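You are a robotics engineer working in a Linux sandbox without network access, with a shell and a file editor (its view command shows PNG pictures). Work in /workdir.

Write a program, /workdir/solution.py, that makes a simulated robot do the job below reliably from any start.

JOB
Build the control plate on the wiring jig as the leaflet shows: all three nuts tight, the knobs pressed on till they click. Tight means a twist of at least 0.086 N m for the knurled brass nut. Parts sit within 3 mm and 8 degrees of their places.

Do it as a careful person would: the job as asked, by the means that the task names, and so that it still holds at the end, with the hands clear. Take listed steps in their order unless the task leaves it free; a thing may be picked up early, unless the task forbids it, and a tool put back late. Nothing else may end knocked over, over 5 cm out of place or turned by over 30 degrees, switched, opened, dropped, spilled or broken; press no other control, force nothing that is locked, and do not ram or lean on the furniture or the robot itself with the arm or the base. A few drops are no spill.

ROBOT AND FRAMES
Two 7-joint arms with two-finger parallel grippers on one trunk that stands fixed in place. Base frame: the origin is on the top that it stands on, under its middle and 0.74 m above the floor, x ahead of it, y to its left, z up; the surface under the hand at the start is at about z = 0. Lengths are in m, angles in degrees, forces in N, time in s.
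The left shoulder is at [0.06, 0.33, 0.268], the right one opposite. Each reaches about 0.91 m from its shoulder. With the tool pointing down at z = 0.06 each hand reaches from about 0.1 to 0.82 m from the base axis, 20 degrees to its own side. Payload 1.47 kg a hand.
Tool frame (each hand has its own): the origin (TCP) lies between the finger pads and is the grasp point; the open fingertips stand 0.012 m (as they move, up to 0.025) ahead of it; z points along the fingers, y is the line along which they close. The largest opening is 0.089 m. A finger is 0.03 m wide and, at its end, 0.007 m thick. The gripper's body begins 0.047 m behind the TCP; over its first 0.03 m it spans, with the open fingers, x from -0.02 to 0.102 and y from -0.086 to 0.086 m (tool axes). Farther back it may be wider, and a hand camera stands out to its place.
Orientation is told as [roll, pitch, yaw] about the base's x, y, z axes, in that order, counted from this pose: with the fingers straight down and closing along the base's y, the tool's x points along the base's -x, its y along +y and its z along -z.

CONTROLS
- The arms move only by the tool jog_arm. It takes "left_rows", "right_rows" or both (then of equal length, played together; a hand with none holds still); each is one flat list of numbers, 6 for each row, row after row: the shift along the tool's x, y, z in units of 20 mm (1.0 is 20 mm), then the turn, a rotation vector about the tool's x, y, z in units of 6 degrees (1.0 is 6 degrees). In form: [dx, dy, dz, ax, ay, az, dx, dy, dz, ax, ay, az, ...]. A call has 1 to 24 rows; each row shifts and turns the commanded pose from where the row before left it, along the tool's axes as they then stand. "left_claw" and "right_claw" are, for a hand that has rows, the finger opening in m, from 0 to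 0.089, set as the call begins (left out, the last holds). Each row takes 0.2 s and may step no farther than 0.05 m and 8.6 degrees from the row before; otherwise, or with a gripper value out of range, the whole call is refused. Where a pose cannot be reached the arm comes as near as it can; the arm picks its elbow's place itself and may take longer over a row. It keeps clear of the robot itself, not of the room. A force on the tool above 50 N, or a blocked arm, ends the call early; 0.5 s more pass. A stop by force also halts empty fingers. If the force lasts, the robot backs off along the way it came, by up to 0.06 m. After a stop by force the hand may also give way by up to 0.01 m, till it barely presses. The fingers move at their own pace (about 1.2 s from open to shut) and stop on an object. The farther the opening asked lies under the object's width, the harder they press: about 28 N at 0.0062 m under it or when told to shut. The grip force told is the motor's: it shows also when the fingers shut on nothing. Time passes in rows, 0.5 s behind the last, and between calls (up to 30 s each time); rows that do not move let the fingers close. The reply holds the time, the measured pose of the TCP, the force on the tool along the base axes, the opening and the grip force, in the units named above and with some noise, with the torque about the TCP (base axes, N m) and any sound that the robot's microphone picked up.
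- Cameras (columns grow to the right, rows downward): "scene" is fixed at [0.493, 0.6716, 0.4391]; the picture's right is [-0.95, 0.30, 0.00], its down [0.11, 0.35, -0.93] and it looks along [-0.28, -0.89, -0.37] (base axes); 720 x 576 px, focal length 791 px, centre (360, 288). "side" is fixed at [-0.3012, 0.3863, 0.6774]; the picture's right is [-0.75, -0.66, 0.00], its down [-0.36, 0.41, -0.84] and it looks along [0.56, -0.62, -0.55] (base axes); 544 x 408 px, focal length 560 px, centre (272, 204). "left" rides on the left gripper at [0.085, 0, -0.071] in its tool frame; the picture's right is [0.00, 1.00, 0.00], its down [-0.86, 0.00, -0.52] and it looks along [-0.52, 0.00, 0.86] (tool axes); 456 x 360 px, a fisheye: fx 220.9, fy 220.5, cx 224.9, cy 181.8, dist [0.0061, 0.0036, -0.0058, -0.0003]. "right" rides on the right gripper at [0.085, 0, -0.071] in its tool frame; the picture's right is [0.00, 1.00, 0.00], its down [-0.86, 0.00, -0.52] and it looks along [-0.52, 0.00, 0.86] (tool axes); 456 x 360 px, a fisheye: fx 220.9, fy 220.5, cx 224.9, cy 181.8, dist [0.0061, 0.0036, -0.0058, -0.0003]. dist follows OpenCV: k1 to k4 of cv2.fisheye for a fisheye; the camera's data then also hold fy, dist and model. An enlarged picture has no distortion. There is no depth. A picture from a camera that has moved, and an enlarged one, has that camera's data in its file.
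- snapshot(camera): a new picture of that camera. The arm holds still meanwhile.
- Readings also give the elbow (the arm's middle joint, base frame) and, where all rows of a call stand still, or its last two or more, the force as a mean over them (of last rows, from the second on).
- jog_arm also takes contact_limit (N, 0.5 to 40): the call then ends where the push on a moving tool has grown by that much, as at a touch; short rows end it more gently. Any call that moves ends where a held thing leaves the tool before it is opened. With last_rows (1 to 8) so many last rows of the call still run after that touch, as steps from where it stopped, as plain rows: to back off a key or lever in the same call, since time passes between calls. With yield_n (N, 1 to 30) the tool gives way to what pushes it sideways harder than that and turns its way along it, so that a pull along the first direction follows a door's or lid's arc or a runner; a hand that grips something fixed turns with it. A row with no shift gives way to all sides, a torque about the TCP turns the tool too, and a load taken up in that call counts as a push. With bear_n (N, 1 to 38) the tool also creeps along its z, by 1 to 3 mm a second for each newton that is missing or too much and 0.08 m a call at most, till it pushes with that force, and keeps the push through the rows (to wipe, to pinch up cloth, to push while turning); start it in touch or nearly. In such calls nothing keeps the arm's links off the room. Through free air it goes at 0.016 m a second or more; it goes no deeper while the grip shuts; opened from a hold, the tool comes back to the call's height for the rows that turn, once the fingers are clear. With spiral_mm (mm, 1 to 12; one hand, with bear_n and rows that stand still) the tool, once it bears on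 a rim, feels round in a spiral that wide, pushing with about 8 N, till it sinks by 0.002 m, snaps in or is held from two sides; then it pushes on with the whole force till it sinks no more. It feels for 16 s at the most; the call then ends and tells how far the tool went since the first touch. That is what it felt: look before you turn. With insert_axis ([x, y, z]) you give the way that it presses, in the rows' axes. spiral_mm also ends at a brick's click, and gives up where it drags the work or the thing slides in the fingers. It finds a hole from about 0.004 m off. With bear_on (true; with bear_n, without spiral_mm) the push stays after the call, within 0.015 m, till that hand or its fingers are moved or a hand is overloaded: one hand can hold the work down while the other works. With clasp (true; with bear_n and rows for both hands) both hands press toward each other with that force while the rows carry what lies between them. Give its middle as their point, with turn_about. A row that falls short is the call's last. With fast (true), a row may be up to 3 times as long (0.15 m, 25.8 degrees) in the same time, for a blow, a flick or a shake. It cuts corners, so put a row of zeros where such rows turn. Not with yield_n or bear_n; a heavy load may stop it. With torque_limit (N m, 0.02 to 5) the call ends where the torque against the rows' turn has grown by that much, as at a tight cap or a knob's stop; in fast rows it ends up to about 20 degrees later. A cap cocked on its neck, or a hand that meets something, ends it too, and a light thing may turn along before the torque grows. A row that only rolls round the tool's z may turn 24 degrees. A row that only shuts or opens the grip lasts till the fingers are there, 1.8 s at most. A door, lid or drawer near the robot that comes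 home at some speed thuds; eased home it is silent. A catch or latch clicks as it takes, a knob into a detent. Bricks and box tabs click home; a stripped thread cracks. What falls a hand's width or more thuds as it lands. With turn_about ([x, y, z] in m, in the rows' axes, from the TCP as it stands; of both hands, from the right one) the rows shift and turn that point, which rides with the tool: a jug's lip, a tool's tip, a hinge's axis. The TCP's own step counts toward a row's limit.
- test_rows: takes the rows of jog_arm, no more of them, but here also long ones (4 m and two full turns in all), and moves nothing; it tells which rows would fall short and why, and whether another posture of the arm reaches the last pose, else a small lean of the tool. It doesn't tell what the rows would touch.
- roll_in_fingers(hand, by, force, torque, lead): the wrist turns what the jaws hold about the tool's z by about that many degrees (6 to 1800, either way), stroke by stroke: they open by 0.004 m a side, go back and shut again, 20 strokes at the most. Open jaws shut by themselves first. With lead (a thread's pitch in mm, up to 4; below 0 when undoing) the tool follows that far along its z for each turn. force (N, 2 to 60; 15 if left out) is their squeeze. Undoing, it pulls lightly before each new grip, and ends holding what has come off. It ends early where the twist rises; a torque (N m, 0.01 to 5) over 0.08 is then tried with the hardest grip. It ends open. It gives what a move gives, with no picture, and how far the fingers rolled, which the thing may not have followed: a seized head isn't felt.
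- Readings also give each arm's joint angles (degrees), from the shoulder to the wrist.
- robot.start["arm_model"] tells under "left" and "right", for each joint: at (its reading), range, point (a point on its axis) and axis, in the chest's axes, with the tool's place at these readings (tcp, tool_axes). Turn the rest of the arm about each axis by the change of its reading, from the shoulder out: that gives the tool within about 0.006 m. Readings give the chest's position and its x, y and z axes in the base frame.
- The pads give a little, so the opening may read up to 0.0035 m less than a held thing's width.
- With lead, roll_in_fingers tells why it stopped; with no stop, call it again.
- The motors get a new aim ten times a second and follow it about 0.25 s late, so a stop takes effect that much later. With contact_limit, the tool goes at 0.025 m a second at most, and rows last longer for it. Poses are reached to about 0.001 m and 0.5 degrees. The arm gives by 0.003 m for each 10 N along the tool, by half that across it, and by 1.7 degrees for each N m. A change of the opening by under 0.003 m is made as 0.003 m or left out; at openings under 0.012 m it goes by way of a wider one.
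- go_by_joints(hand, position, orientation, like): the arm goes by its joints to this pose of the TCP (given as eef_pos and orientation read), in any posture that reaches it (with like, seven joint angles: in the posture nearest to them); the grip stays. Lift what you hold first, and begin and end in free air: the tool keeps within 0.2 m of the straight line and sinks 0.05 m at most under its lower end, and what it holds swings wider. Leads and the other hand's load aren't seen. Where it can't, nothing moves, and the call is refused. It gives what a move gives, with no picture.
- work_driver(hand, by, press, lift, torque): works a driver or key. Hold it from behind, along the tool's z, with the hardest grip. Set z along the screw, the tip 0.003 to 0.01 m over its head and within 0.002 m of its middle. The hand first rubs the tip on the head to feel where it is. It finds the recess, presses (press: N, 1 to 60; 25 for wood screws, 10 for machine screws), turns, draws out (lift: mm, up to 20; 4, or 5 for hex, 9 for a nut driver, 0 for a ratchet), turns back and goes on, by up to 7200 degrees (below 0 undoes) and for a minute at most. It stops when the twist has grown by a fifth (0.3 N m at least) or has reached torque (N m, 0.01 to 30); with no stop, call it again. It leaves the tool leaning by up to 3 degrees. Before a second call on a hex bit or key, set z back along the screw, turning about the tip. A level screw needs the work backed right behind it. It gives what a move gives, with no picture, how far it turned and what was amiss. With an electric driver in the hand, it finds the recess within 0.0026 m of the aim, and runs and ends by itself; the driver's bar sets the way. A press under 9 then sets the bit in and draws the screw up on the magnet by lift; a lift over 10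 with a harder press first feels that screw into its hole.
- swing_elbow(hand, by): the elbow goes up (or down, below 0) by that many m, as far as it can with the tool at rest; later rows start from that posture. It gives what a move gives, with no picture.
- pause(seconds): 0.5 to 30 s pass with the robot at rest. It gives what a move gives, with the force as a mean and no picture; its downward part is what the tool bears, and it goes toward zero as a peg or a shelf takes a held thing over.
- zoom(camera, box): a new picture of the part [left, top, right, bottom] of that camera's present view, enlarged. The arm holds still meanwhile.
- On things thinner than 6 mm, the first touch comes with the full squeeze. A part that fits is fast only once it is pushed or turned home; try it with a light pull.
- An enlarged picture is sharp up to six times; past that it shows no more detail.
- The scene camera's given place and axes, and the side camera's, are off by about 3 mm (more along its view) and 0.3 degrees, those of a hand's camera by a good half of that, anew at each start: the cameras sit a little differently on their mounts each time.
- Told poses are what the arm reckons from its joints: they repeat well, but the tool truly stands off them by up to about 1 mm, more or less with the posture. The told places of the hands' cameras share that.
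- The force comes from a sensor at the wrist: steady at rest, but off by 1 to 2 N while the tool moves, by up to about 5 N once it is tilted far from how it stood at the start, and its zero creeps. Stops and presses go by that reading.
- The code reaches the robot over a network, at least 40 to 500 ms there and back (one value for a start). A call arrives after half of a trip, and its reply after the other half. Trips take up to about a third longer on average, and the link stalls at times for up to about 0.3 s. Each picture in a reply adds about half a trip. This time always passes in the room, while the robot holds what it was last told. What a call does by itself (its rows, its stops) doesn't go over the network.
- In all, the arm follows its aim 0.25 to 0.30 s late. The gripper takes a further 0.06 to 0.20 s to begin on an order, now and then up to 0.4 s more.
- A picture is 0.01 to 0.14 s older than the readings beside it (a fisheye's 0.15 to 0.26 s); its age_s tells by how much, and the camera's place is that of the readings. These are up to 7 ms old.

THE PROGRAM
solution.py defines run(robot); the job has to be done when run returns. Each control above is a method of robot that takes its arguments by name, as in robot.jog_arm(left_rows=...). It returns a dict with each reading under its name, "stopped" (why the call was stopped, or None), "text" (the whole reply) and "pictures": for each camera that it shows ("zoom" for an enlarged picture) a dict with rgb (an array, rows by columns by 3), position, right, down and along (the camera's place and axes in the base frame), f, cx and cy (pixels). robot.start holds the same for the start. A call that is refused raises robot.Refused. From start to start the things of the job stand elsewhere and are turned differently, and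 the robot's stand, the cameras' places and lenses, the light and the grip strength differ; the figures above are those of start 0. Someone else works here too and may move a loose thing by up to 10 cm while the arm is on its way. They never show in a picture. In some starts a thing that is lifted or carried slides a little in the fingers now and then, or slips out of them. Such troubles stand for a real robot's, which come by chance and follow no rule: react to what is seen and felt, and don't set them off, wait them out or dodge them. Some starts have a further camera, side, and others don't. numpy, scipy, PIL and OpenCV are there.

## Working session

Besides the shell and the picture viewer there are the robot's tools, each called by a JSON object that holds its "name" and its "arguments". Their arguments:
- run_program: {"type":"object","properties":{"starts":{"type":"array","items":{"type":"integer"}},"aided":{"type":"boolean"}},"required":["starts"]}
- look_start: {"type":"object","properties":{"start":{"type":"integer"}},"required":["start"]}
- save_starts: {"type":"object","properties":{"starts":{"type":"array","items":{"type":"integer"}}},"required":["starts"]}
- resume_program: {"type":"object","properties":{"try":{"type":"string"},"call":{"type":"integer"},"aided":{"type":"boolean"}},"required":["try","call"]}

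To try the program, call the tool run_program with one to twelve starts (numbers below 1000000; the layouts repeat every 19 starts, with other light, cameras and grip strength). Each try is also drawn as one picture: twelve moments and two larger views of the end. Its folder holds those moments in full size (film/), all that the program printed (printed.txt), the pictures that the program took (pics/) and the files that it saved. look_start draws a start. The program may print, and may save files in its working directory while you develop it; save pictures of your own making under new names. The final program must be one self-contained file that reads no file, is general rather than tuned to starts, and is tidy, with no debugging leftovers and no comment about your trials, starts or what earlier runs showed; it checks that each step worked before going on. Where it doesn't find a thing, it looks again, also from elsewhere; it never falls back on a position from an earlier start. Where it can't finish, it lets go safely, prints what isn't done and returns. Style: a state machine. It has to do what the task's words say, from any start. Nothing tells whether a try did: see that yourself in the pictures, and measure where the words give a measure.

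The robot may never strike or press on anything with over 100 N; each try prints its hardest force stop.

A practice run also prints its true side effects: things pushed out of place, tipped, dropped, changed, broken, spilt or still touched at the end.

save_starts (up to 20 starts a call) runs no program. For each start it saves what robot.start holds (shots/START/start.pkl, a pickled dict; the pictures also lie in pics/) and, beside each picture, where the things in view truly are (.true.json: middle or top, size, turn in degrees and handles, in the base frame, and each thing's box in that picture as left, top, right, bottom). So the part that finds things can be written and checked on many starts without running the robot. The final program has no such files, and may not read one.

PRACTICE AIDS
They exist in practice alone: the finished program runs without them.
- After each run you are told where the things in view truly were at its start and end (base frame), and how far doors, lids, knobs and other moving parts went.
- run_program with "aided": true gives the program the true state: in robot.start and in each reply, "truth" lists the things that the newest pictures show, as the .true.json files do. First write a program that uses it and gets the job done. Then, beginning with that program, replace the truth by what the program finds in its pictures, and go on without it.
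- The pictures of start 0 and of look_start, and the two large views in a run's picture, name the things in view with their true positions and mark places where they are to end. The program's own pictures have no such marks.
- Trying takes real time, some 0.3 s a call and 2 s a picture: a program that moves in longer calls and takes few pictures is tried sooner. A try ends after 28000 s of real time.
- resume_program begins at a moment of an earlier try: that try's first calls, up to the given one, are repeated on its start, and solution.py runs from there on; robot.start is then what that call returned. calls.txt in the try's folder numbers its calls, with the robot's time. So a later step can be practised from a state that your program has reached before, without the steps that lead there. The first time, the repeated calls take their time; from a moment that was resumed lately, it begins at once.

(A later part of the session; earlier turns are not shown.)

```bash
cd /workdir; cat src/25_shapes.py src/30_picture.py
```

```text
# ------------------------------------------------------------------ the parts' shapes

PITCH = 45.0                    # from pocket to pocket, and from hole to hole
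JIG_TOP, POCKET_FLOOR = 22.0, 13.0
POT_FACE, BUSHING_TOP, SHAFT_TOP = 13.7, 23.5, 33.5     # above the pot's bottom
PLATE_THICK, REST_TOP = 2.3, 14.1
NUT_HEIGHT, NUT_ON_PEG, BOARD_TOP = 6.0, 21.0, 14.0
KNOB_RADIUS, KNOB_HEIGHT = 9.35, 18.0
PLATE_DOWN = POCKET_FLOOR + POT_FACE
NUT_DOWN, NUT_LANDED = 29.3, 34.5           # heights of a nut's bottom: tight, and on the first thread
KNOB_DOWN, KNOB_LANDED = 37.0, 38.2         # heights of a knob's bottom: clicked, and just put on
SLOTS = (0, -1, 1)              # the pockets, in pitches from the middle one


def corners(half_x, half_y, bottom, top):
    return np.array(list(product((-half_x, half_x), (-half_y, half_y), (bottom, top))), float)


def ring(radius, z, centre=(0, 0), arc=(0, 360), count=32):
    """Points on a level circle, each with its tangent."""
    a = np.radians(arc[0] + (np.arange(count) + 0.5) * (arc[1] - arc[0]) / count)
    c, s = np.cos(a), np.sin(a)
    return np.c_[centre[0] + radius * c, centre[1] + radius * s, z + 0 * a, -s, c, 0 * a]


def line(a, b, count=8):
    a, b = np.array(a, float), np.array(b, float)
    along = (np.arange(count)[:, None] + 0.5) / count
    return np.c_[a + along * (b - a), np.tile((b - a) / np.linalg.norm(b - a), (count, 1))]


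def enters_box(start, way, low, high):
    """Whether each ray passes through the box."""
    way = np.where(abs(way) < 1e-9, 1e-9, way)
    t0, t1 = (np.array(low) - start) / way, (np.array(high) - start) / way
    return np.maximum(np.minimum(t0, t1).max(1), 0) < np.maximum(t0, t1).min(1)


def enters_cylinder(start, way, radius, bottom, top):
    rise = np.where(abs(way[:, 2]) < 1e-9, 1e-9, way[:, 2])
    t0, t1 = (bottom - start[:, 2]) / rise, (top - start[:, 2]) / rise
    first, last = np.maximum(np.minimum(t0, t1), 0), np.maximum(t0, t1)
    nearest = -(start[:, :2] * way[:, :2]).sum(1) / np.maximum((way[:, :2] ** 2).sum(1), 1e-9)
    closest = start[:, :2] + np.clip(nearest, first, last)[:, None] * way[:, :2]
    return (first < last) & (np.hypot(*closest.T) < radius)


def flanks(band, eye):
    """The two contour lines of a band (radius, z, radius, z) about the z axis, seen from the eye."""
    r0, z0, r1, z1 = band
    cosine = (r0 + (r1 - r0) / (z1 - z0) * (eye[2] - z0)) / max(np.hypot(*eye[:2]), 1e-6)
    if abs(cosine) > 0.9:
        return []
    count = int(np.ceil(np.hypot(r1 - r0, z1 - z0) / 1.4))
    ways = [level(bearing(eye) + side * np.degrees(np.arccos(cosine))) for side in (-1, 1)]
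    return [line(at_height(r0 * way, z0), at_height(r1 * way, z1), count) for way in ways]


@dataclass(eq=False)
class Shape:
    """The edges of a part in its own axes, and the solids that it is made of."""
    edges: list = field(default_factory=list)
    bands: list = field(default_factory=list)           # round walls, seen by their contours
    cylinders: list = field(default_factory=list)       # radius, bottom, top, about the z axis
    boxes: list = field(default_factory=list)           # low corner, high corner

    def outline(self, eye):
        """The edge points and tangents that are seen from the eye."""
        edges = np.concatenate(self.edges + [side for band in self.bands for side in flanks(band, eye)])
        seen = ~self.hides(edges[:, :3], eye)
        return edges[seen, :3], edges[seen, 3:]

    def distance(self, points):
        """How far each point is from the solids."""
        radius, z = np.hypot(points[..., 0], points[..., 1]), points[..., 2]
        gaps = [np.hypot(np.maximum(radius - r, 0), np.maximum(np.maximum(bottom - z, z - top), 0))
                for r, bottom, top in self.cylinders]
        gaps += [np.linalg.norm(points - np.clip(points, low, high), axis=-1) for low, high in self.boxes]
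        return np.min(gaps, axis=0)

    def hides(self, points, eye, skin=0.15):
        hidden = np.zeros(len(points), bool)
        for radius, bottom, top in self.cylinders:
            hidden |= enters_cylinder(points, eye - points, radius - skin, bottom + skin, top - skin)
        for low, high in self.boxes:
            hidden |= enters_box(points, eye - points, np.add(low, skin), np.subtract(high, skin))
        return hidden


def jig_shape():
    """The origin lies on the top, in the middle pocket; the slots point along x."""
    edges = []
    for y in (-PITCH, 0, PITCH):
        edges += [ring(12.6, -0.7, (0, y), (47, 313), 24), line([24.9, y - 7.6, -0.7], [24.9, y + 7.6, -0.7], 5)]
        edges += [line([10.5, y + side, -0.7], [24, y + side, -0.7], 4) for side in (-8.65, 8.65)]
    for side in (-1, 1):
        edges += [line([38 * side, -92, 0], [38 * side, 92, 0], 24),
                  line([-32, 99.5 * side, 0], [32, 99.5 * side, 0], 10)]
        edges += [ring(3.6, 0.3, (26 * side, y), count=10) for y in (-88, 88)]
    return Shape(edges, boxes=[([-38, -99.5, -JIG_TOP], [38, 99.5, -0.7])])


def pot_shape(lugs=True):
    """The origin lies in the middle of the bottom; the lugs point along x."""
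    edges = [ring(12.0, 0.2), ring(12.2, 10.0), ring(12.2, 11.5), ring(11.2, POT_FACE),
             ring(4.5, POT_FACE, count=12), ring(4.5, BUSHING_TOP, count=12), ring(2.3, SHAFT_TOP, count=10)]
    cylinders = [(12.0, 0, 10), (12.2, 10, 11.5), (11.2, 11.5, POT_FACE),
                 (4.5, POT_FACE, BUSHING_TOP), (3.0, BUSHING_TOP, SHAFT_TOP - 0.6)]
    bands = [(12.0, 1, 12.0, 9), (4.5, 14.7, 4.5, 22.5), (3.0, 24.5, 3.0, 32)]
    if not lugs:
        return Shape(edges, bands, cylinders)
    edges += [line([10.5, y, 11.5], [16.5, y, 11.5], 5) for y in (-8, 8)] + [line([16.5, -8, 11.5], [16.5, 8, 11.5])]
    for y in (-6, 0, 6):
        edges.append(line([22, y - 1.75, 5.3], [22, y + 1.75, 5.3], 3))
        edges += [line([17, y + side, 5.3], [22, y + side, 5.3], 3) for side in (-1.75, 1.75)]
    return Shape(edges, bands, cylinders, [([0, -8, 10], [16.5, 8, 11.5]), ([14, -7.7, 4.8], [22, 7.7, 5.3])])


def plate_shape():
    """The origin lies under the middle hole; the plate's length runs along y."""
    z = PLATE_THICK
    edges = [ring(5.0, z, (0, y), count=16) for y in (-PITCH, 0, PITCH)]
    for side in (-1, 1):
        edges += [ring(1.9, z, (0, 74 * side), count=6), ring(17, z, (0, 66 * side), (0, 180 * side), 14),
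                  line([17 * side, -66, z], [17 * side, 66, z], 30)]
    return Shape(edges, boxes=[([-17, -70, 0], [17, 70, z]), ([-11, -79, 0], [11, 79, z])])


JIG, POT, POT_BODY, PLATE = jig_shape(), pot_shape(), pot_shape(lugs=False), plate_shape()
NUT = Shape([ring(7.97, NUT_HEIGHT), ring(4.81, NUT_HEIGHT, count=24), ring(8.1, 0)], cylinders=[(7.9, 0, NUT_HEIGHT)])
KNOB = Shape([ring(KNOB_RADIUS, 0), ring(3.3, 0, count=24), ring(8.4, 15.8)],
             [(KNOB_RADIUS, 0.5, KNOB_RADIUS, 11), (KNOB_RADIUS, 11, 8.5, 15.6), (8.0, 16.0, 4.5, 17.5), (4.5, 17.5, 0.5, 18)],
             [(KNOB_RADIUS, 0, 11), (8.4, 11, 15.8), (4.5, 15.8, 17.4)])
STEM = Shape([ring(4.5, BUSHING_TOP, count=16), ring(2.3, SHAFT_TOP, count=12), ring(5.0, 16.2, count=16)],
             [(4.5, 17, 4.5, 22.5), (3.0, 24.5, 3.0, 32)], [(4.5, 16.2, BUSHING_TOP), (3.0, BUSHING_TOP, SHAFT_TOP - 0.6)])
SHAFT = Shape([ring(2.3, SHAFT_TOP, count=16)], [(3.0, 28.5, 3.0, 32.5)], [(3.0, BUSHING_TOP, SHAFT_TOP - 0.6)])
STEM_WITH_NUT = Shape([ring(7.97, 22.6), ring(4.81, 22.6), ring(2.3, SHAFT_TOP, count=12)],
                      [(3.0, 24.5, 3.0, 32)], [(7.9, 16.6, 22.6), (3.0, BUSHING_TOP, SHAFT_TOP - 0.6)])
PEG = Shape(cylinders=[(4.5, 0, 26)])
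REST = Shape(boxes=[([-28, y - 7, -REST_TOP], [28, y + 7, 0]) for y in (-55, 55)] + [([-6, -55, -REST_TOP], [6, 55, 0])])


@dataclass
class Body:
    """A shape at a place."""
    shape: Shape
    p: np.ndarray
    R: np.ndarray = field(default_factory=lambda: np.eye(3))

    @property
    def yaw(self):
        return bearing(self.R[:, 0])

    @property
    def lean(self):
        return float(np.degrees(np.arccos(np.clip(self.R[2, 2], -1, 1))))

    def point(self, own):
        return self.p + np.asarray(own, float) @ self.R.T

    def own(self, point):
        return (np.asarray(point, float) - self.p) @ self.R

    def distance(self, points):
        return self.shape.distance(self.own(points))

    def lowest(self):
        rims = [ring(radius, z)[:, :3] for radius, *ends in self.shape.cylinders for z in ends]
        rims += [np.array(list(product(*zip(*box))), float) for box in self.shape.boxes]
        return self.point(np.concatenate(rims))[:, 2].min()


# ------------------------------------------------------------------ pictures

def direction_maps(slope_a, slope_b, slack):
    """For each of eight directions, how clear an edge across it lies within some pixels of each pixel."""
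    across = [np.linalg.norm(slope_a * np.float32(np.cos(a)) + slope_b * np.float32(np.sin(a)), axis=2)
              for a in np.arange(8) * np.pi / 8]
    disc = cv2.getStructuringElement(cv2.MORPH_ELLIPSE, (2 * int(slack / 2) + 1,) * 2)
    maps = [np.clip((across[k] - across[k - 4] - 0.008) / 0.05, 0, 1) for k in range(8)]
    return np.array([cv2.GaussianBlur(cv2.dilate(one, disc), (0, 0), max(slack / 2, 0.6)) for one in maps])


def direction_of(normals):
    return np.round(np.arctan2(normals[:, 1], normals[:, 0]) * 8 / np.pi).astype(int) % 8


class Picture:
    """A pinhole picture from a hand's camera, and the fitting of shapes to its edges."""

    def __init__(self, shot, arm):
        self.rgb, self.arm, self.opening = shot["rgb"], arm, arm.opening
        self.f, self.centre = shot["f"], np.array([shot["cx"], shot["cy"]]) - 0.5
        self.told_eye = 1000 * np.array(shot["position"])
        self.told_axes = np.array([shot["right"], shot["down"], shot["along"]])
        self.tool_axes = self.told_axes.T @ arm.camera_axes
        self.tcp = self.told_eye - self.tool_axes @ arm.camera_place
        self.size = np.array(self.rgb.shape[1::-1])
        logs = np.log(cv2.GaussianBlur(self.rgb.astype(np.float32), (0, 0), 1.0) + 25)
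        self.slopes = cv2.Sobel(logs, -1, 1, 0) / 8, cv2.Sobel(logs, -1, 0, 1) / 8

    @property
    def eye(self):
        return self.told_eye + self.arm.mount[:3] @ self.told_axes

    @property
    def axes(self):
        return swivel(self.arm.mount[3:]) @ self.told_axes

    def project(self, points):
        q = (points - self.eye) @ self.axes.T
        return self.centre + self.f * q[..., :2] / np.maximum(q[..., 2:], 1.0)

    def pixels_per_mm(self, point):
        return self.f / float((point - self.eye) @ self.axes[2])

    def along_ray(self, point, z):
        """The point at height z that looks to be where this one is."""
        return self.eye + (point - self.eye) * (z - self.eye[2]) / (point[2] - self.eye[2])

    def shows(self, points):
        """Whether the points lie in the picture and are not behind the fingers."""
        pixels = self.project(points)
        shown = ((pixels > 3) & (pixels < self.size - 4)).all(1)
        start, eye = (points - self.tcp) @ self.tool_axes, (self.eye - self.tcp) @ self.tool_axes
        inner, tip = self.opening / 2 - 0.3, tip_ahead(self.opening) + 0.7
        for side in (-1, 1):
            for thick, end in ((9.5, tip), (14, tip - 20), (36, tip - 42)):
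                y = sorted([side * inner, side * (inner + thick)])
                shown &= ~enters_box(start, eye - start, [-16, y[0], -60], [16, y[1], end])
        return shown

    def outline(self, body, others=()):
        """The body's visible edge points, their pixels and the edges' normals in the picture."""
        points, tangents = body.shape.outline(body.own(self.eye))
        points, tangents = body.point(points), tangents @ body.R.T
        seen = self.shows(points)
        for other in others:
            seen &= ~other.shape.hides(other.own(points), other.own(self.eye), skin=-0.5)
        points, pixels = points[seen], self.project(points[seen])
        along = self.project(points + 0.1 * tangents[seen]) - pixels
        along /= np.maximum(np.linalg.norm(along, axis=1, keepdims=True), 1e-9)
        return points, pixels, along[:, ::-1] * [-1, 1]

    def sample(self, image, pixels, mode=cv2.INTER_LINEAR):
        return cv2.remap(image, np.ascontiguousarray(pixels, np.float32), None, mode)

    def edges_near(self, pixels, normals, reach):
        """For each pixel, the offset of the likeliest edge along its normal, and its clearness."""
        steps = np.arange(-reach - 0.5, reach + 0.6, 0.5)
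        track = pixels[:, None] + steps[None, :, None] * normals[:, None]
        across = sum(self.sample(self.slopes[k], track, cv2.INTER_CUBIC) * normals[:, k, None, None] for k in (0, 1))
        across = np.linalg.norm(across, axis=2)
        before, here, after = across[:, :-2], across[:, 1:-1], across[:, 2:]
        peaks = np.where((here >= before) & (here >= after), here, 0)
        best = np.argmax(np.sqrt(peaks) * np.exp(-0.7 * (steps[1:-1] / reach) ** 2), axis=1)
        at = np.arange(len(best)), best
        nudge = 0.25 * (after[at] - before[at]) / np.maximum(2 * here[at] - before[at] - after[at], 1e-6)
        return steps[1:-1][best] + np.clip(nudge, -0.25, 0.25), np.clip((peaks[at] - 0.015) / 0.035, 0, 1)

    def support(self, body, others=()):
        """The share of the body's visible outline that lies on edges of the picture."""
        points, pixels, normals = self.outline(body, others)
        if len(points) < 12:
            return 0.0
        slack = max(1.0, 0.3 * self.pixels_per_mm(body.p))
        offsets, clearness = self.edges_near(pixels, normals, 2 * slack)
        return float(np.mean(clearness * np.exp(-0.5 * (offsets / slack) ** 2)))

    def search(self, bodies, radius, step=1.0, others=()):
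        """The best of these bodies, each tried at level shifts up to the radius, and its score."""
        grid = np.arange(-int(radius / step), int(radius / step) + 1) * step
        shifts = np.array([[x, y, 0] for x in grid for y in grid if np.hypot(x, y) <= radius])
        maps = direction_maps(*self.slopes, step * self.pixels_per_mm(bodies[0].p))
        best, best_score = bodies[0], 0.0
        for body in bodies:
            points, _, normals = self.outline(body, others)
            if len(points) < 12:
                continue
            pixels = np.clip(np.round(self.project(points + shifts[:, None])), 0, self.size - 1).astype(int)
            scores = maps[direction_of(normals), pixels[..., 1], pixels[..., 0]].mean(1)
            if scores.max() > best_score:
                best, best_score = replace(body, p=body.p + shifts[scores.argmax()]), float(scores.max())
        return best, best_score


def fit(pictures, body, doubt, reach=1.5, others=(), mount_doubt=np.zeros(6), axes=np.eye(3)):
    """Draws a body onto the pictures' edges.

    doubt says how far it may be off: three shifts (mm) and three turns (degrees) along the
    given axes.  With mount_doubt, the camera's mount is corrected as well.
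    """
    arm = pictures[0].arm
    scale = np.r_[doubt[:3], np.radians(doubt[3:]), mount_doubt[:3], np.radians(mount_doubt[3:])]
    gone = np.zeros(12)
    for window in np.geomspace(reach, 0.3, 9):
        normal_matrix, pull = np.eye(12), -gone
        for picture in pictures:
            points, pixels, normals = picture.outline(body, others)
            if not len(points):
                continue
            span = max(1.5, window * picture.pixels_per_mm(body.p))
            offsets, clearness = picture.edges_near(pixels, normals, span)
            q = (points - picture.eye) @ picture.axes.T
            by_q = picture.f / q[:, 2:] * np.c_[normals, -(normals * q[:, :2]).sum(1) / q[:, 2]]
            by_point = by_q @ picture.axes
            J = np.c_[by_point @ axes, np.cross(points - body.p, by_point) @ axes, -by_q, np.cross(q, by_q)] * scale
            weight = clearness / (1 + (offsets / (0.35 * span)) ** 2) / 2.0 ** 2
            normal_matrix = normal_matrix + J.T @ (J * weight[:, None])
            pull = pull + J.T @ (weight * offsets)
        change = np.linalg.solve(normal_matrix, pull)
        gone += change
        change *= scale
        body = replace(body, p=body.p + axes @ change[:3], R=swivel(axes @ change[3:6]) @ body.R)
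        arm.mount = arm.mount + change[6:]
    return body
```

```bash
cd /workdir; cat src/40_survey.py src/50_bench.py
```

```text
# ------------------------------------------------------------------ the survey of the table

MAP_ORIGIN, MAP_SIZE = np.array([-60.0, -540.0]), (680, 900)       # maps have a pixel per mm, rows along x
UNSEEN = (-2.0, 0.0, 0.0)       # the tint of places that no picture shows
TILE = 125.0                    # half the side of the patch of table that one survey picture is for


def map_point(row, column, z):
    return at_height(MAP_ORIGIN + [row, column], z)


class Survey:
    """Pictures of the whole table from above, and what they show."""

    def __init__(self, tiles):
        self.tiles = tiles          # pairs of a patch's middle and its picture

    def patches(self, z):
        """Each picture redrawn from straight above for things at this height, with its window in the map."""
        for middle, picture in self.tiles:
            low = np.maximum(np.round(middle[:2] - TILE - MAP_ORIGIN), 0).astype(int)
            high = np.minimum(low + 2 * int(TILE), MAP_SIZE)
            x, y = np.meshgrid(*[np.arange(low[k], high[k]) + MAP_ORIGIN[k] for k in (0, 1)], indexing="ij")
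            pixels = picture.project(np.stack([x, y, np.full_like(x, z)], -1))
            shown = ((pixels > 2) & (pixels < picture.size - 3)).all(-1)
            smooth = cv2.GaussianBlur(picture.rgb.astype(np.float32), (0, 0), 0.5 * picture.pixels_per_mm(middle))
            logs = np.log(picture.sample(smooth, np.clip(pixels, 0, picture.size - 1)) + 10)
            yield picture, np.s_[low[0]:high[0], low[1]:high[1]], logs, shown

    def tints(self, z):
        """Like patches, but giving how much brighter, redder and yellower than the table each place is."""
        patches = [(picture, window, logs @ np.float32([[1, 1, 0], [0, -1, 1], [0, 0, -1]]), shown)
                   for picture, window, logs, shown in self.patches(z)]
        table = np.median(np.concatenate([tint[shown][::20] for _, _, tint, shown in patches]), axis=0)
        for picture, window, tint, shown in patches:
            wood = shown & (abs(tint - table)[..., 1:] < 0.07).all(-1)
            yield picture, window, tint - (np.median(tint[wood], axis=0) if wood.mean() > 0.1 else table), shown

    def tint_map(self, z):
        whole = np.full(MAP_SIZE + (3,), UNSEEN, np.float32)
        for _, window, tint, shown in self.tints(z):
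            whole[window][shown] = tint[shown]
        return cv2.blur(whole, (3, 3))

    def flat_shape(self, shape, z, yaws):
        """The place where a level shape, with its origin at this height, fits best, and its score."""
        points, tangents = shape.outline(1e4 * UP)
        maps = np.zeros((8,) + MAP_SIZE, np.float32)
        for _, window, logs, shown in self.patches(z + points[:, 2].mean()):
            found = direction_maps(cv2.Sobel(logs, -1, 0, 1) / 8, cv2.Sobel(logs, -1, 1, 0) / 8, 3) * shown
            maps[(slice(None),) + window] = np.maximum(maps[(slice(None),) + window], found)
        maps = np.pad(maps[:, ::2, ::2], ((0, 0), (60, 60), (60, 60)))
        rows, columns = MAP_SIZE[0] // 2, MAP_SIZE[1] // 2
        best, best_score = None, -1.0
        for yaw in yaws:
            R = turn("z", yaw)
            normals = np.cross(tangents @ R.T, UP)
            scores = np.zeros((rows, columns), np.float32)
            for (i, j, _), k in zip(np.round(points @ R.T / 2).astype(int) + 60, direction_of(normals)):
                scores += maps[k, i:i + rows, j:j + columns]
            if scores.max() / len(points) > best_score:
                row, column = np.unravel_index(scores.argmax(), scores.shape)
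                best, best_score = Body(shape, map_point(2 * row, 2 * column, z), R), scores.max() / len(points)
        return fit([picture for _, picture in self.tiles], best, [2, 2, 0, 0, 0, 2], reach=2.5), float(best_score)

    def spots(self, kind):
        """Places whose colour stands out as this kind's does: by how much, the point, and the picture."""
        weights, inner, outer, least, z = SPOT_LOOKS[kind]
        spots = []
        for picture, window, tint, shown in self.tints(z):
            look = np.pad(tint @ np.float32(weights), outer, mode="edge")
            rings = []
            for radius in (inner, outer):
                offsets = np.round(ring(radius, 0, count=16)[:, :2]).astype(int) + outer
                rings.append(np.sort([look[i:i + shown.shape[0], j:j + shown.shape[1]] for i, j in offsets], axis=0))
            strength = cv2.GaussianBlur(rings[0][3:10].mean(0) - rings[1][7:13].mean(0), (0, 0), 1.5) * shown
            peaks = (strength > least) & (strength == cv2.dilate(strength, np.ones((15, 15), np.uint8)))
            for row, column in np.argwhere(peaks):
                if 8 < min(row, column, shown.shape[0] - row, shown.shape[1] - column):
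                    point = map_point(row + window[0].start, column + window[1].start, z)
                    spots.append((float(strength[row, column]) / least, point, picture))
        kept = []
        for spot in sorted(spots, key=lambda spot: -spot[0]):
            if all(apart(spot[1], other[1]) > 14 for other in kept):
                kept.append(spot)
        return kept

    @staticmethod
    def blobs(mask, least_area):
        """The points, in mm, of each large patch of the mask."""
        mask = cv2.morphologyEx(mask.astype(np.uint8), cv2.MORPH_OPEN, np.ones((4, 4), np.uint8))
        count, labels, sizes, _ = cv2.connectedComponentsWithStats(mask)
        return [np.float32(np.argwhere(labels == k) + MAP_ORIGIN)
                for k in range(1, count) if sizes[k, cv2.CC_STAT_AREA] > least_area]

    def boards(self):
        """The brown boards that lie on the table."""
        boards, tint = [], self.tint_map(BOARD_TOP - 3)
        for points in self.blobs((tint[..., 1] > 0.05) & (tint[..., 1] + tint[..., 2] > 0.17), 3500):
            middle, size, angle = cv2.minAreaRect(points)
            half = np.array(size) / 2 - 1
            boards.append(Body(Shape(boxes=[(np.r_[-half, 0], np.r_[half, BOARD_TOP])]),
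                               at_height(middle, 0), turn("z", angle)))
        return boards

    def leaflets(self):
        """The leaflets that stand at the far side, each as a slab that leans back from its foot."""
        tint = self.tint_map(0)
        paper = (tint[..., 1] + tint[..., 2] < -0.12) & (tint[..., 0] > -0.8)
        paper[:, :int(-470 - MAP_ORIGIN[1])] = False
        leaflets = []
        for points in self.blobs(paper, 800):
            if points[:, 0].max() < 560 or np.ptp(points[:, 1]) < 25:
                continue
            front = points[np.unique(points[:, 1], return_index=True)[1]].astype(float)
            apart_by = len(front) // 3
            slope = np.median((front[apart_by:, 0] - front[:-apart_by, 0]) / apart_by)
            off = front[:, 0] - slope * front[:, 1]
            foot = front[abs(off - np.median(off)) < 3]
            if len(foot) > 10:
                half = apart(foot[0], foot[-1]) / 2 + 10
                leaflets.append(Body(Shape(boxes=[([0, -half, -200], [150, half, 305])]),
                                     at_height((foot[0] + foot[-1]) / 2, 0),
                                     turn("z", -np.degrees(np.arctan(slope))) @ turn("y", 25)))
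        return [one for one in leaflets if all(other.distance(one.p) > 0 for other in leaflets if other is not one)]

    def room(self):
        """A map of how far each place is from anything that is not bare table."""
        tint = self.tint_map(0)
        bare = (tint[..., 0] > -0.6) & (abs(tint[..., 1]) < 0.09) & (abs(tint[..., 2]) < 0.12)
        bare = cv2.morphologyEx(bare.astype(np.uint8), cv2.MORPH_CLOSE, np.ones((3, 3), np.uint8))
        return cv2.distanceTransform(np.pad(bare, 1), cv2.DIST_L2, 5)[1:-1, 1:-1]


# For each kind: the blend of tints that marks it, a radius on it and one around it, the least
# contrast between the two, and the height at which it is looked for.
SPOT_LOOKS = {"pot": ([0, -0.5, -1], 7, 20, 0.12, 12.0),
              "nut": ([0, -1, 1], 6, 12, 0.15, 24.0),
              "knob": ([-1, 0, 0], 5, 17, 0.5, 12.0)}


# ------------------------------------------------------------------ what lies on the table

@dataclass(frozen=True)
class Kind:
    shape: Shape
    grip_z: float               # the height on its axis at which it is held
    width: float                # between the jaws
    extent: tuple               # a box that takes in the part: half sides, bottom and top
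    seats: tuple                # the heights at which its bottom may be, once it is on the jig
    count: int


KINDS = {"pot": Kind(POT, 18.6, 9.0, (22, 14, 0, SHAFT_TOP), (POCKET_FLOOR,), 3),
         "plate": Kind(PLATE, PLATE_THICK / 2, 34.0, (20, 86, 0, PLATE_THICK), (PLATE_DOWN,), 1),
         "nut": Kind(NUT, NUT_HEIGHT / 2, 16.4, (12, 12, 0, 18), (NUT_DOWN, 32, NUT_LANDED), 3),
         "knob": Kind(KNOB, KNOB_HEIGHT / 2, 18.7, (13, 13, 0, KNOB_HEIGHT), (KNOB_DOWN, KNOB_LANDED), 3)}
WALL = Body(Shape(boxes=[([-900, -900, -900], [2000, -545, 2000])]), np.zeros(3))
STANDS = [Body(Shape(cylinders=[(68, 0, 20), (60, 20, 330)]), at_height(shoulder, 0)) for shoulder in SHOULDER.values()]
STANDS.append(Body(Shape(cylinders=[(58, 0, 130)]), np.array([-10.0, 0.0, 0.0])))


@dataclass(eq=False)
class Thing:
    """A loose part."""
    kind: str
    body: Body
    floor: float                # the height of what it stands on
    score: float = 1.0          # how well its outline fitted the picture
    spoilt: list = field(default_factory=list)      # grasps that ran into something
    regrips: int = 0            # how often it has been put down and taken anew

    @property
    def middle(self):
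        return self.body.point([0, 0, KINDS[self.kind].grip_z])

    @property
    def posture(self):
        return "upright" if self.body.lean < 45 else "lying" if self.body.lean < 135 else "inverted"


def resting_poses(kind):
    """The ways a part can rest, in groups of one height: shape, height of its middle, rotations."""
    lying = [turn("z", yaw) @ turn("y", 90) for yaw in range(0, 360, 15)]
    if kind == "knob":
        return [(KNOB, 9.0, [np.eye(3)]), (KNOB, 9.0, [turn("x", 180)]), (KNOB, KNOB_RADIUS, lying)]
    if kind == "pot":
        return [(POT_BODY, 18.6, [np.eye(3)]), (POT_BODY, 12.1, lying)]
    return [(KINDS[kind].shape, KINDS[kind].grip_z, [np.eye(3)])]


def comes_to_rest(kind, body, floor):
    """How a part will stand when it is let go like this."""
    axis = body.R[:, 2]
    lean = 90 * round(body.lean / 90)
    R = turn("z", bearing(axis) if lean == 90 else body.yaw) @ turn("y", lean)
    middle = min(resting_poses(kind), key=lambda group: abs(group[2][0][2, 2] - R[2, 2]))[1]
    grip_z = KINDS[kind].grip_z
    return Body(body.shape, at_height(body.point([0, 0, grip_z]), floor + middle) - grip_z * R[:, 2], R)


def find_in_hand(picture, expected, kind):
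    """The held part as the picture shows it, and its support; it may have slid between the pads.

    One picture tells little of a small part's distance, so that is taken to hang as low as it was gripped.
    """
    axes, middle, guesses = picture.tool_axes, expected.point([0, 0, kind.grip_z]), []
    for along, tilt in product(np.arange(-12, 12.1, 0.75), range(-24, 25, 4)):
        spin = swivel(np.radians(tilt) * axes[:, 1])
        guesses.append(Body(expected.shape, middle + along * axes[:, 0] + spin @ (expected.p - middle), spin @ expected.R))
    doubt = {PLATE: [2, 1, 2, 1, 3, 2], POT: [2, 1, 0, 1, 3, 4]}.get(kind.shape, [2, 1, 0, 1, 3, 0])
    bodies = [fit([picture], body, doubt, axes=axes) for body in (expected, picture.search(guesses, 0, 1.5)[0])]
    scores = [picture.support(body) for body in bodies]
    best = int(scores[1] > scores[0] + 0.05)
    return bodies[best], scores[best]


class Bench:
    """What is known of the table and of the work on the jig."""

    def __init__(self):
        self.jig = self.rest = self.room = None
        self.boards, self.leaflets, self.pegs, self.loose = [], [], [], []
        self.fitted = {kind: {} for kind in KINDS}      # for each kind, the bodies by pocket

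    def pocket(self, slot, z):
        return at_height(self.jig.point([0, PITCH * slot, 0]), z + self.jig.p[2] - JIG_TOP)

    def place(self, kind, slot):
        return Body(KINDS[kind].shape, self.pocket(slot, KINDS[kind].seats[0]), self.jig.R)

    def due(self):
        """The kind of part that is to be fitted next, or None."""
        return next((name for name, kind in KINDS.items() if len(self.fitted[name]) < kind.count), None)

    def doubtful(self):
        """The places on the jig at which a mishap may have changed something."""
        kind = self.due()
        places = [(kind, slot) for slot in SLOTS[:KINDS[kind].count] if slot not in self.fitted[kind]] if kind else []
        return [("pot", slot) for slot in self.fitted["pot"] if kind in ("pot", "plate")] + places

    def next_part(self, kind):
        """The loose part of this kind that is nearest to the jig, or what is in the plate's way."""
        parts = sorted((thing for thing in self.loose if thing.kind == kind), key=lambda thing: -thing.score)
        parts = parts[:KINDS[kind].count - len(self.fitted[kind])]
        if kind == "plate" and parts:
            riders = [thing for thing in self.loose if thing.floor == parts[0].floor + PLATE_THICK]
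            return (riders + parts)[0]
        return min(parts, key=lambda thing: self.jig.distance(thing.middle), default=None)

    def built(self):
        return [body for bodies in self.fitted.values() for body in bodies.values()]

    def obstacles(self, but=None):
        fixed = [self.jig, WALL] + STANDS + [self.rest] * (self.rest is not None) + self.boards + self.leaflets + self.pegs
        return fixed + self.built() + [thing.body for thing in self.loose if thing is not but]

    def floors(self, kind, picture, point, middle):
        """The heights on which a part, whose middle is this high and is seen at this point, may stand."""
        plates = [thing.body for thing in self.loose if thing.kind == "plate"] + list(self.fitted["plate"].values())
        tops = [(BOARD_TOP, board) for board in self.boards] + [(JIG_TOP, self.jig)]
        tops += [(plate.p[2] + PLATE_THICK, plate) for plate in plates]
        floors, buried = [], False
        for top, support in tops:
            if support.distance(at_height(picture.along_ray(point, top + middle), top - 1)) < 2:
                floors.append(top)
            buried |= support.distance(at_height(picture.along_ray(point, middle), top - 1)) == 0
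        if kind == "nut" and BOARD_TOP in floors:
            floors.append(NUT_ON_PEG)
        if kind == "pot" and JIG_TOP in floors:
            floors += [POCKET_FLOOR, 17.5]
        return floors + [0.0] * (not buried or not floors)

    def recognise(self, kind, picture, point, radius):
        """The part of this kind that fits the picture best near this point, in any resting pose."""
        best, others = None, [self.jig] + self.boards
        step = max(0.6, 1.6 / picture.pixels_per_mm(point))
        for shape, middle, rotations in resting_poses(kind):
            for floor in self.floors(kind, picture, point, middle):
                centre = picture.along_ray(point, floor + middle)
                bodies = [Body(shape, centre - KINDS[kind].grip_z * R[:, 2], R) for R in rotations]
                body, _ = picture.search(bodies, radius, step, others)
                upright_pot = kind == "pot" and len(rotations) == 1
                if upright_pot:
                    bodies = [Body(POT, body.p, turn("z", yaw)) for yaw in range(0, 360, 8)]
                    body, _ = picture.search(bodies, step, step, others)
                body = fit([picture], body, [2, 2, 0, 0, 0, 8 * (upright_pot or len(rotations) > 1)], others=others)
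                score = picture.support(body, others)
                if best is None or score > best.score:
                    best = Thing(kind, body, floor, score)
        return best

    def look_again(self, thing, arm):
        """Corrects what is known of a loose part by a close picture; tells whether it is still there."""
        if thing.kind == "plate":
            picture = arm.look(thing.body.point(1.1 * corners(*KINDS["plate"].extent)))
            others = [other.body for other in self.loose if other is not thing]
            body, _ = picture.search([replace(thing.body, R=turn("z", a) @ thing.body.R) for a in range(-4, 5)], 8, 1, others)
            body = fit([picture], body, [2, 2, 0.3, 0, 0, 2], others=others)
            seen = Thing("plate", body, thing.floor, picture.support(body, others))
        else:
            picture = arm.look_at(thing.middle, 14 + max(KINDS[thing.kind].extent[:2]))
            seen = self.recognise(thing.kind, picture, thing.middle, 12)
        log(f"look {thing.kind} {seen.posture} {seen.middle} moved {seen.middle - thing.middle} yaw {seen.body.yaw:.0f} floor {seen.floor} s{seen.score:.2f}") #D
        show(picture, "look", seen.body) #D
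        if seen.score < 0.42:
            return False
        thing.body, thing.floor, thing.score = seen.body, seen.floor, seen.score
        return True

    def find_stem(self, shape, slot, picture, others):
        """Where the threaded stem of a fitted pot stands."""
        stem, _ = picture.search([Body(shape, self.pocket(slot, POCKET_FLOOR))], 5, 0.5, others)
        stem = fit([picture], stem, [1, 1, 0.1, 0, 0, 0], reach=1, others=others)
        log(f"stem {stem.p - self.pocket(slot, POCKET_FLOOR)} s{picture.support(stem, others):.2f}") #D
        show(picture, "stem", stem, others=others) #D
        if picture.support(stem, others) < 0.35:
            raise Trouble("the pot's stem is not in sight")
        return stem

    def find_seated(self, kind, slot, picture):
        """The part of this kind that the picture shows at its place on the jig, or None."""
        place = self.place(kind, slot)
        if kind == "nut":
            body, score = self.find_threaded_nut(slot, picture)
        else:
            others = [self.jig] if kind == "pot" else []
            body, _ = picture.search([place], 5, 0.5, others)
            doubt = {"pot": [1, 1, 0.2, 2, 2, 4], "plate": [1, 1, 0.2, 1, 1, 2], "knob": [1, 1, 0.2, 0, 0, 0]}[kind]
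            body = fit([picture], body, doubt, reach=1, others=others)
            score = picture.support(body, others)
            if kind == "pot":
                score = min(score, 0.15 + picture.support(replace(body, shape=SHAFT)))
        log(f"seated? {kind} {slot} off {body.p - place.p} lean {body.lean:.1f} yaw {wrap(body.yaw - place.yaw):.1f} s{score:.2f}") #D
        show(picture, "seat", body) #D
        return body if score > 0.55 and body.lean < 4 and apart(body.p, place.p) < 5 else None

    def find_threaded_nut(self, slot, picture):
        """A nut around this pocket's stem, and its support; the shaft's end tells how high it sits."""
        stem = Body(SHAFT, self.pocket(slot, POCKET_FLOOR))
        nuts = [Body(NUT, self.pocket(slot, z)) for z in KINDS["nut"].seats]
        nut, _ = picture.search(nuts, 5, 0.5, [stem])
        nut = fit([picture], nut, [1, 1, 0, 0, 0, 0], reach=1, others=[replace(stem, p=at_height(nut.p, stem.p[2]))])
        top = nut.point([0, 0, NUT_HEIGHT])
        stems = [replace(stem, p=at_height(picture.along_ray(top, z + NUT_HEIGHT), stem.p[2])) for z in np.arange(27, 39, 0.25)]
        scores = [picture.support(stem) for stem in stems]
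        best = int(np.argmax(scores))
        nut = Body(NUT, at_height(stems[best].p, 27 + 0.25 * best))
        log(f"   shaft s{scores[best]:.2f}") #D
        return nut, min(picture.support(nut, [stems[best]]) + 0.1, scores[best] + 0.15)

    def take_in(self, survey):
        """Replaces what was known of the loose things by what the survey shows."""
        self.loose, self.boards, self.room = [], survey.boards(), survey.room()
        plate = None if self.fitted["plate"] else self.find_plate(survey)
        if plate is not None:
            self.loose.append(plate)
            if abs(plate.floor - REST_TOP) < 1:
                self.rest = replace(plate.body, shape=REST)
        self.leaflets = survey.leaflets()
        for kind in ("knob", "pot", "nut"):
            for strength, point, picture in survey.spots(kind)[:16]:
                if not self.explains(picture, point):
                    thing = self.recognise(kind, picture, point, 7)
                    thing.score *= min(strength, 1.6) / 1.6
                    if thing.score > 0.33:
                        self.loose.append(thing)
        self.pegs = [peg for peg in self.pegs if any(board.distance(peg.p) == 0 for board in self.boards)]
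        self.pegs += [Body(PEG, at_height(thing.body.p, 1)) for thing in self.loose
                      if thing.kind == "nut" and thing.floor > 10 and self.jig.distance(at_height(thing.body.p, 5)) > 0]

    def find_plate(self, survey):
        body, score = survey.flat_shape(PLATE, REST_TOP, range(-90, 90, 3))
        return Thing("plate", body, REST_TOP, score) if score > 0.5 else None

    def explains(self, picture, point):
        """Whether something known already lies where the picture shows this point."""
        ray = np.array([picture.along_ray(point, z) for z in range(2, 58, 4)])
        small = [thing.body for thing in self.loose if thing.kind != "plate"]
        small += [body for body in self.built() if body.shape is not PLATE]
        return (any(body.distance(ray).min() < 1 for body in small) or point[1] < -520
                or any(body.shape.hides(body.own(ray[2:3]), body.own(picture.eye))[0] for body in self.leaflets + STANDS))

    def free_spots(self, but, radius):
        """Places on the bare table with this much room around them, the handiest first."""
        spots = np.array([[x, y, 3.0] for x in range(160, 480, 20) for y in range(-320, 260, 20)])
        rows, columns = np.round(spots[:, :2] - MAP_ORIGIN).astype(int).T
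        room = np.min([self.room[rows, columns]] + [body.distance(spots) for body in self.obstacles(but)], axis=0)
        reach = np.hypot(*(spots - SHOULDER["left"])[:, :2].T)
        cost = abs(reach - 430) / 8 - np.minimum(room, radius + 45)
        chosen = []
        for k in np.argsort(cost):
            if room[k] > radius and 260 < reach[k] < 640 and all(apart(spots[k], other) > 55 for other in chosen):
                chosen.append(at_height(spots[k], 0))
        return chosen
```

```bash
cd /workdir; cat src/60_plan.py
```

```text
# ------------------------------------------------------------------ planning grasps and ways

TRAVEL_HEIGHT = 108.0           # of the TCP: what it carries then clears the finished plate
HOVER = 42.0                    # how far above a grasp the hand takes its last look
LANDING = 16.0                  # from how far above the table a part is put down by feel
FLIP_FROM, FLIP_TO = 60.0, -20.0        # tilts that tip a held part over; it settles the rest by itself


def hand_points(opening):
    """Points on the outside of the fingers, the gripper, its camera and the wrist, in tool axes."""
    tip, points = tip_ahead(opening), []
    for side, up in product((-1, 1), (0, 5, 10, 16, 23, 32, 42)):
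        inner, link = opening / 2, np.interp(up, [0, 25, 45], [7, 13, 20])
        points += [[x, side * (inner + y), tip - up] for x in (-15, -10, -5, 0, 5, 10, 15) for y in (0, 7)]
        points += [[x, side * (inner + link), tip - up] for x in (-8, 0, 8)]
    points += product((-27, 0, 27), (-68, -34, 0, 34, 68), (-42,))
    points += product((-38, 0, 38), (-52, 0, 52), (-100, -150))
    points += product((-60,), (-20, 20), (-82, -128))
    points += product((66, 104), (-18, 18), (-56, -94))
    rings = [ring(radius, z, count=20)[:, :3] for radius, z in ((60, -170), (110, -200), (126, -247), (110, -295))]
    return np.concatenate([np.array(points, float)] + rings)


def clearance(poses, opening, obstacles):
    """For each pose, how far the hand stays from the obstacles."""
    own = hand_points(opening)
    points = np.array([pose.p + own @ pose.R.T for pose in poses])
    return np.min([body.distance(points).min(1) for body in obstacles], axis=0)


def lowest_corner(pose, tip):
    return pose.p[2] + tip * pose.R[2, 2] - 15 * abs(pose.R[2, 0])


@dataclass
class Grasp:
    pose: Pose
    opening: float
    cost: float
    then_tilt: float            # the tilt at which the part is put down again, if it must be


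def holds_for(thing):
    """The ways to hold a part: yaw, tilt, shift along the pads, the tilt to put it down with, and a cost."""
    around, slants = range(0, 360, 15), (12, -12, 22, -22, 34, 45)
    if thing.kind == "plate":
        return [(thing.body.yaw + side, 0, shift, 0, abs(shift) / 25) for side in (90, 270) for shift in range(-32, 33, 4)]
    if thing.posture == "upright":
        shifts = (0,) if thing.kind == "pot" else (0, 4, -4, 8, -8, 10, -10)
        lugs = {yaw: abs(wrap(yaw - thing.body.yaw - 180)) / 120 * (thing.kind == "pot") for yaw in around}
        return ([(yaw, 0, shift, 0, lugs[yaw] + abs(shift) / 4) for yaw in around for shift in shifts]
                + [(yaw, tilt, 0, tilt, 10 + abs(tilt) / 10) for yaw in around for tilt in slants])
    if thing.posture == "inverted":
        flips, sides = around, around
    else:
        top = bearing(thing.body.R[:, 2])
        flips, sides = [top], [top + quarter for quarter in (0, 90, 180, 270)]
    holds = [(yaw, tilt, 0, tilt + FLIP_TO - FLIP_FROM, (FLIP_FROM - tilt) / 4) for yaw in flips for tilt in (FLIP_FROM, 50)]
    if thing.kind == "pot":
        return holds + [(flips[0], tilt, 0, tilt, 10) for tilt in (40, 25)]
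    holds += [(yaw, 0, shift, 0, 10 + abs(shift) / 4) for yaw in sides for shift in (0, 4, -4, 8, -8, 10, -10)]
    return holds + [(yaw, tilt, 0, tilt, 12 + abs(tilt) / 10) for yaw in sides for tilt in slants]


def grasp_pose(thing, yaw, tilt, shift):
    """Level pads overlap the part's middle; tilted ones hold it near their lower corner."""
    overlap = {"pot": 18.6 - POT_FACE, "plate": 2.6, "nut": 1.8, "knob": 4.5}[thing.kind]
    if tilt:
        shift, overlap = (-8, 3.5) if thing.kind == "knob" else (-10, 1.2)
        shift *= np.sign(tilt)
    tip = tip_ahead(KINDS[thing.kind].width)
    pose = Pose.placing([shift, 0, tip - overlap], thing.middle, yaw, tilt)
    ground = BOARD_TOP if thing.floor == NUT_ON_PEG else 0 if thing.floor == REST_TOP else thing.floor
    return pose.shifted(max(0, ground + 1.2 - lowest_corner(pose, tip)) * UP)


def grasps_for(thing, arm, bench):
    """The grasps that keep the hand clear of other things, the best first."""
    holds = [(grasp_pose(thing, *hold[:3]), *hold[3:]) for hold in holds_for(thing)]
    holds = [hold for hold in holds if arm.may_reach(hold[0]) and not any(
        abs(wrap(hold[0].yaw - bad.yaw, 180)) < 25 and apart(hold[0].p, bad.p) < 6 for bad in thing.spoilt)]
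    if thing.kind == "pot":
        holds = [hold for hold in holds if hold[0].tilt or 25 < winding_at_jig(bench, hold[0].yaw - thing.body.yaw) < 335]
    if not holds:
        return []
    grasps, here = [], arm.pose
    for play, penalty in ((10, 0), (5.5, 2)):
        opening = KINDS[thing.kind].width + play
        gaps = clearance([hold[0] for hold in holds], opening, bench.obstacles(thing))
        for (pose, then_tilt, cost), gap in zip(holds, gaps):
            winding = arm.winding(pose)
            awkward = max(0, abs(winding - 180) - 110) / 40 + abs(winding - arm.winding(here)) / 400
            if gap > 1:
                grasps.append(Grasp(pose, opening, cost + penalty + awkward + 1.5 * max(0, 5 - gap), then_tilt))
    return sorted(grasps, key=lambda grasp: grasp.cost)


def winding_at_jig(bench, yaw_on_pot):
    """The left wrist's winding when a pot, held at this yaw from its lugs, is over the jig."""
    return (bench.jig.yaw + yaw_on_pot - bearing(bench.jig.p - SHOULDER["left"])) % 360


def rolling_yaw(bench):
    """The yaw from which the left wrist has room for long strokes on a nut."""
    return bearing(bench.jig.p - SHOULDER["left"]) + 265


def hub_pose(arm, height, winding):
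    """A pose over the middle of the table, from which the arm gets anywhere."""
    heading = -55 if arm.name == "left" else 42
    return Pose(at_height(arm.shoulder + 400 * level(heading), height), heading + np.clip(winding, 20, 340))


def aside(arm):
    return Pose(at_height(arm.shoulder + [300, 0, 0], 420), 90)


def park(arm):
    """Folds the arm upward over its own shoulder, out of the other one's way."""
    arm.move(aside(arm))
    arm.call("swing_elbow", hand=arm.name, by=0.3)
    arm.move(Pose(at_height(arm.shoulder + [70, 0, 0], 560), 90))


def survey_poses(from_elsewhere):
    """The middles of the table's patches, each with a pose from which the left camera sees it."""
    shift = np.array([15, -45, -30]) * from_elsewhere
    strips = [(70, 205, 18), (270, 270, 12), (470, 345, 5)]       # the patch's x, the camera's x, the tilt
    for y in (190, -10, -210, -410):
        for x, eye_x, tilt in strips:
            eye = np.array([eye_x, np.clip(y, -110 if x > 400 else -150, 130), 400]) + shift
            yield np.array([x, y, 0.0]), Pose.placing(CAMERA_PLACE, eye, 0, tilt)
        strips.reverse()


def find_way(arm, bench, goal, *then):
    """Poses that lead over everything to the goal, from where the arm can go on as given; or None."""
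    here, obstacles = arm.pose, bench.obstacles()
    if apart(here.p, goal.p) < 15 and abs(arm.winding(goal) - arm.winding(here)) < 20 and abs(here.tilt - goal.tilt) < 2:
        return [goal] if not then or arm.reaches(goal, *then) else None
    for height, by_hub in ((TRAVEL_HEIGHT, False), (TRAVEL_HEIGHT + 70, True)):
        up, over = (pose.at_height(max(pose.p[2], height)) for pose in (here, goal))
        way = [up] + [hub_pose(arm, pose.p[2], arm.winding(pose)) for pose in (up, over) if by_hub] + [over]
        steps = [step for step in arm.path(way, 40, 20) if step.p[2] >= height]
        margin = min(10.0, 0.9 * clearance([up, over], 30, obstacles).min())
        if clearance(steps, 30, obstacles).min() > margin and arm.reaches(*way, goal, *then):
            return way + [goal]
    return None


def choose_grasp(thing, arm, bench):
    """The best grasp that the arm can reach, and the way to just above it; or two Nones."""
    failed = []
    for grasp in grasps_for(thing, arm, bench):
        pose = grasp.pose
        if not any(pose.tilt == other.tilt and abs(wrap(pose.yaw - other.yaw)) < 40 for other in failed):
            way = find_way(arm, bench, pose.shifted(HOVER * UP), pose)
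            if way is not None:
                return grasp, way
            failed.append(pose)
    return None, None


def choose_place(thing, held, tilt, arm, left, bench):
    """The way to just above a good place for a held part, and the height of that place; or two Nones."""
    kind, options = KINDS[thing.kind], []
    if thing.kind == "plate" and bench.rest is not None:
        places = [(bench.rest.p, [bench.rest.yaw + 90, bench.rest.yaw + 270])]
    else:
        places = [(spot, range(0, 360, 30)) for spot in bench.free_spots(thing, np.hypot(*kind.extent[:2]) + 12)[:8]]
    for spot, yaws in places:
        for yaw in sorted(yaws, key=lambda yaw: abs(arm.winding(Pose(spot, yaw)) - 180)):
            pose = Pose.placing(held.point([0, 0, kind.grip_z]), spot, yaw, tilt)
            body = Body(held.shape, pose.p + pose.R @ held.p, pose.R @ held.R)
            pose = pose.shifted((spot[2] - body.lowest()) * UP)
            then = Thing(thing.kind, comes_to_rest(thing.kind, body, spot[2]), spot[2])
            if arm.may_reach(pose) and clearance([pose], kind.width + 9, bench.obstacles())[0] > (1 if spot[2] else 6):
                options.append((grasp_cost(then, left, bench), len(options), pose, spot[2]))
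                break
    for _, _, pose, floor in sorted(options, key=lambda option: option[0] + 0.3 * option[1]):
        way = find_way(arm, bench, pose.shifted(LANDING * UP), pose)
        if way is not None:
            return way, floor
    return None, None


def grasp_cost(thing, arm, bench):
    return min((grasp.cost for grasp in grasps_for(thing, arm, bench)), default=100)
```

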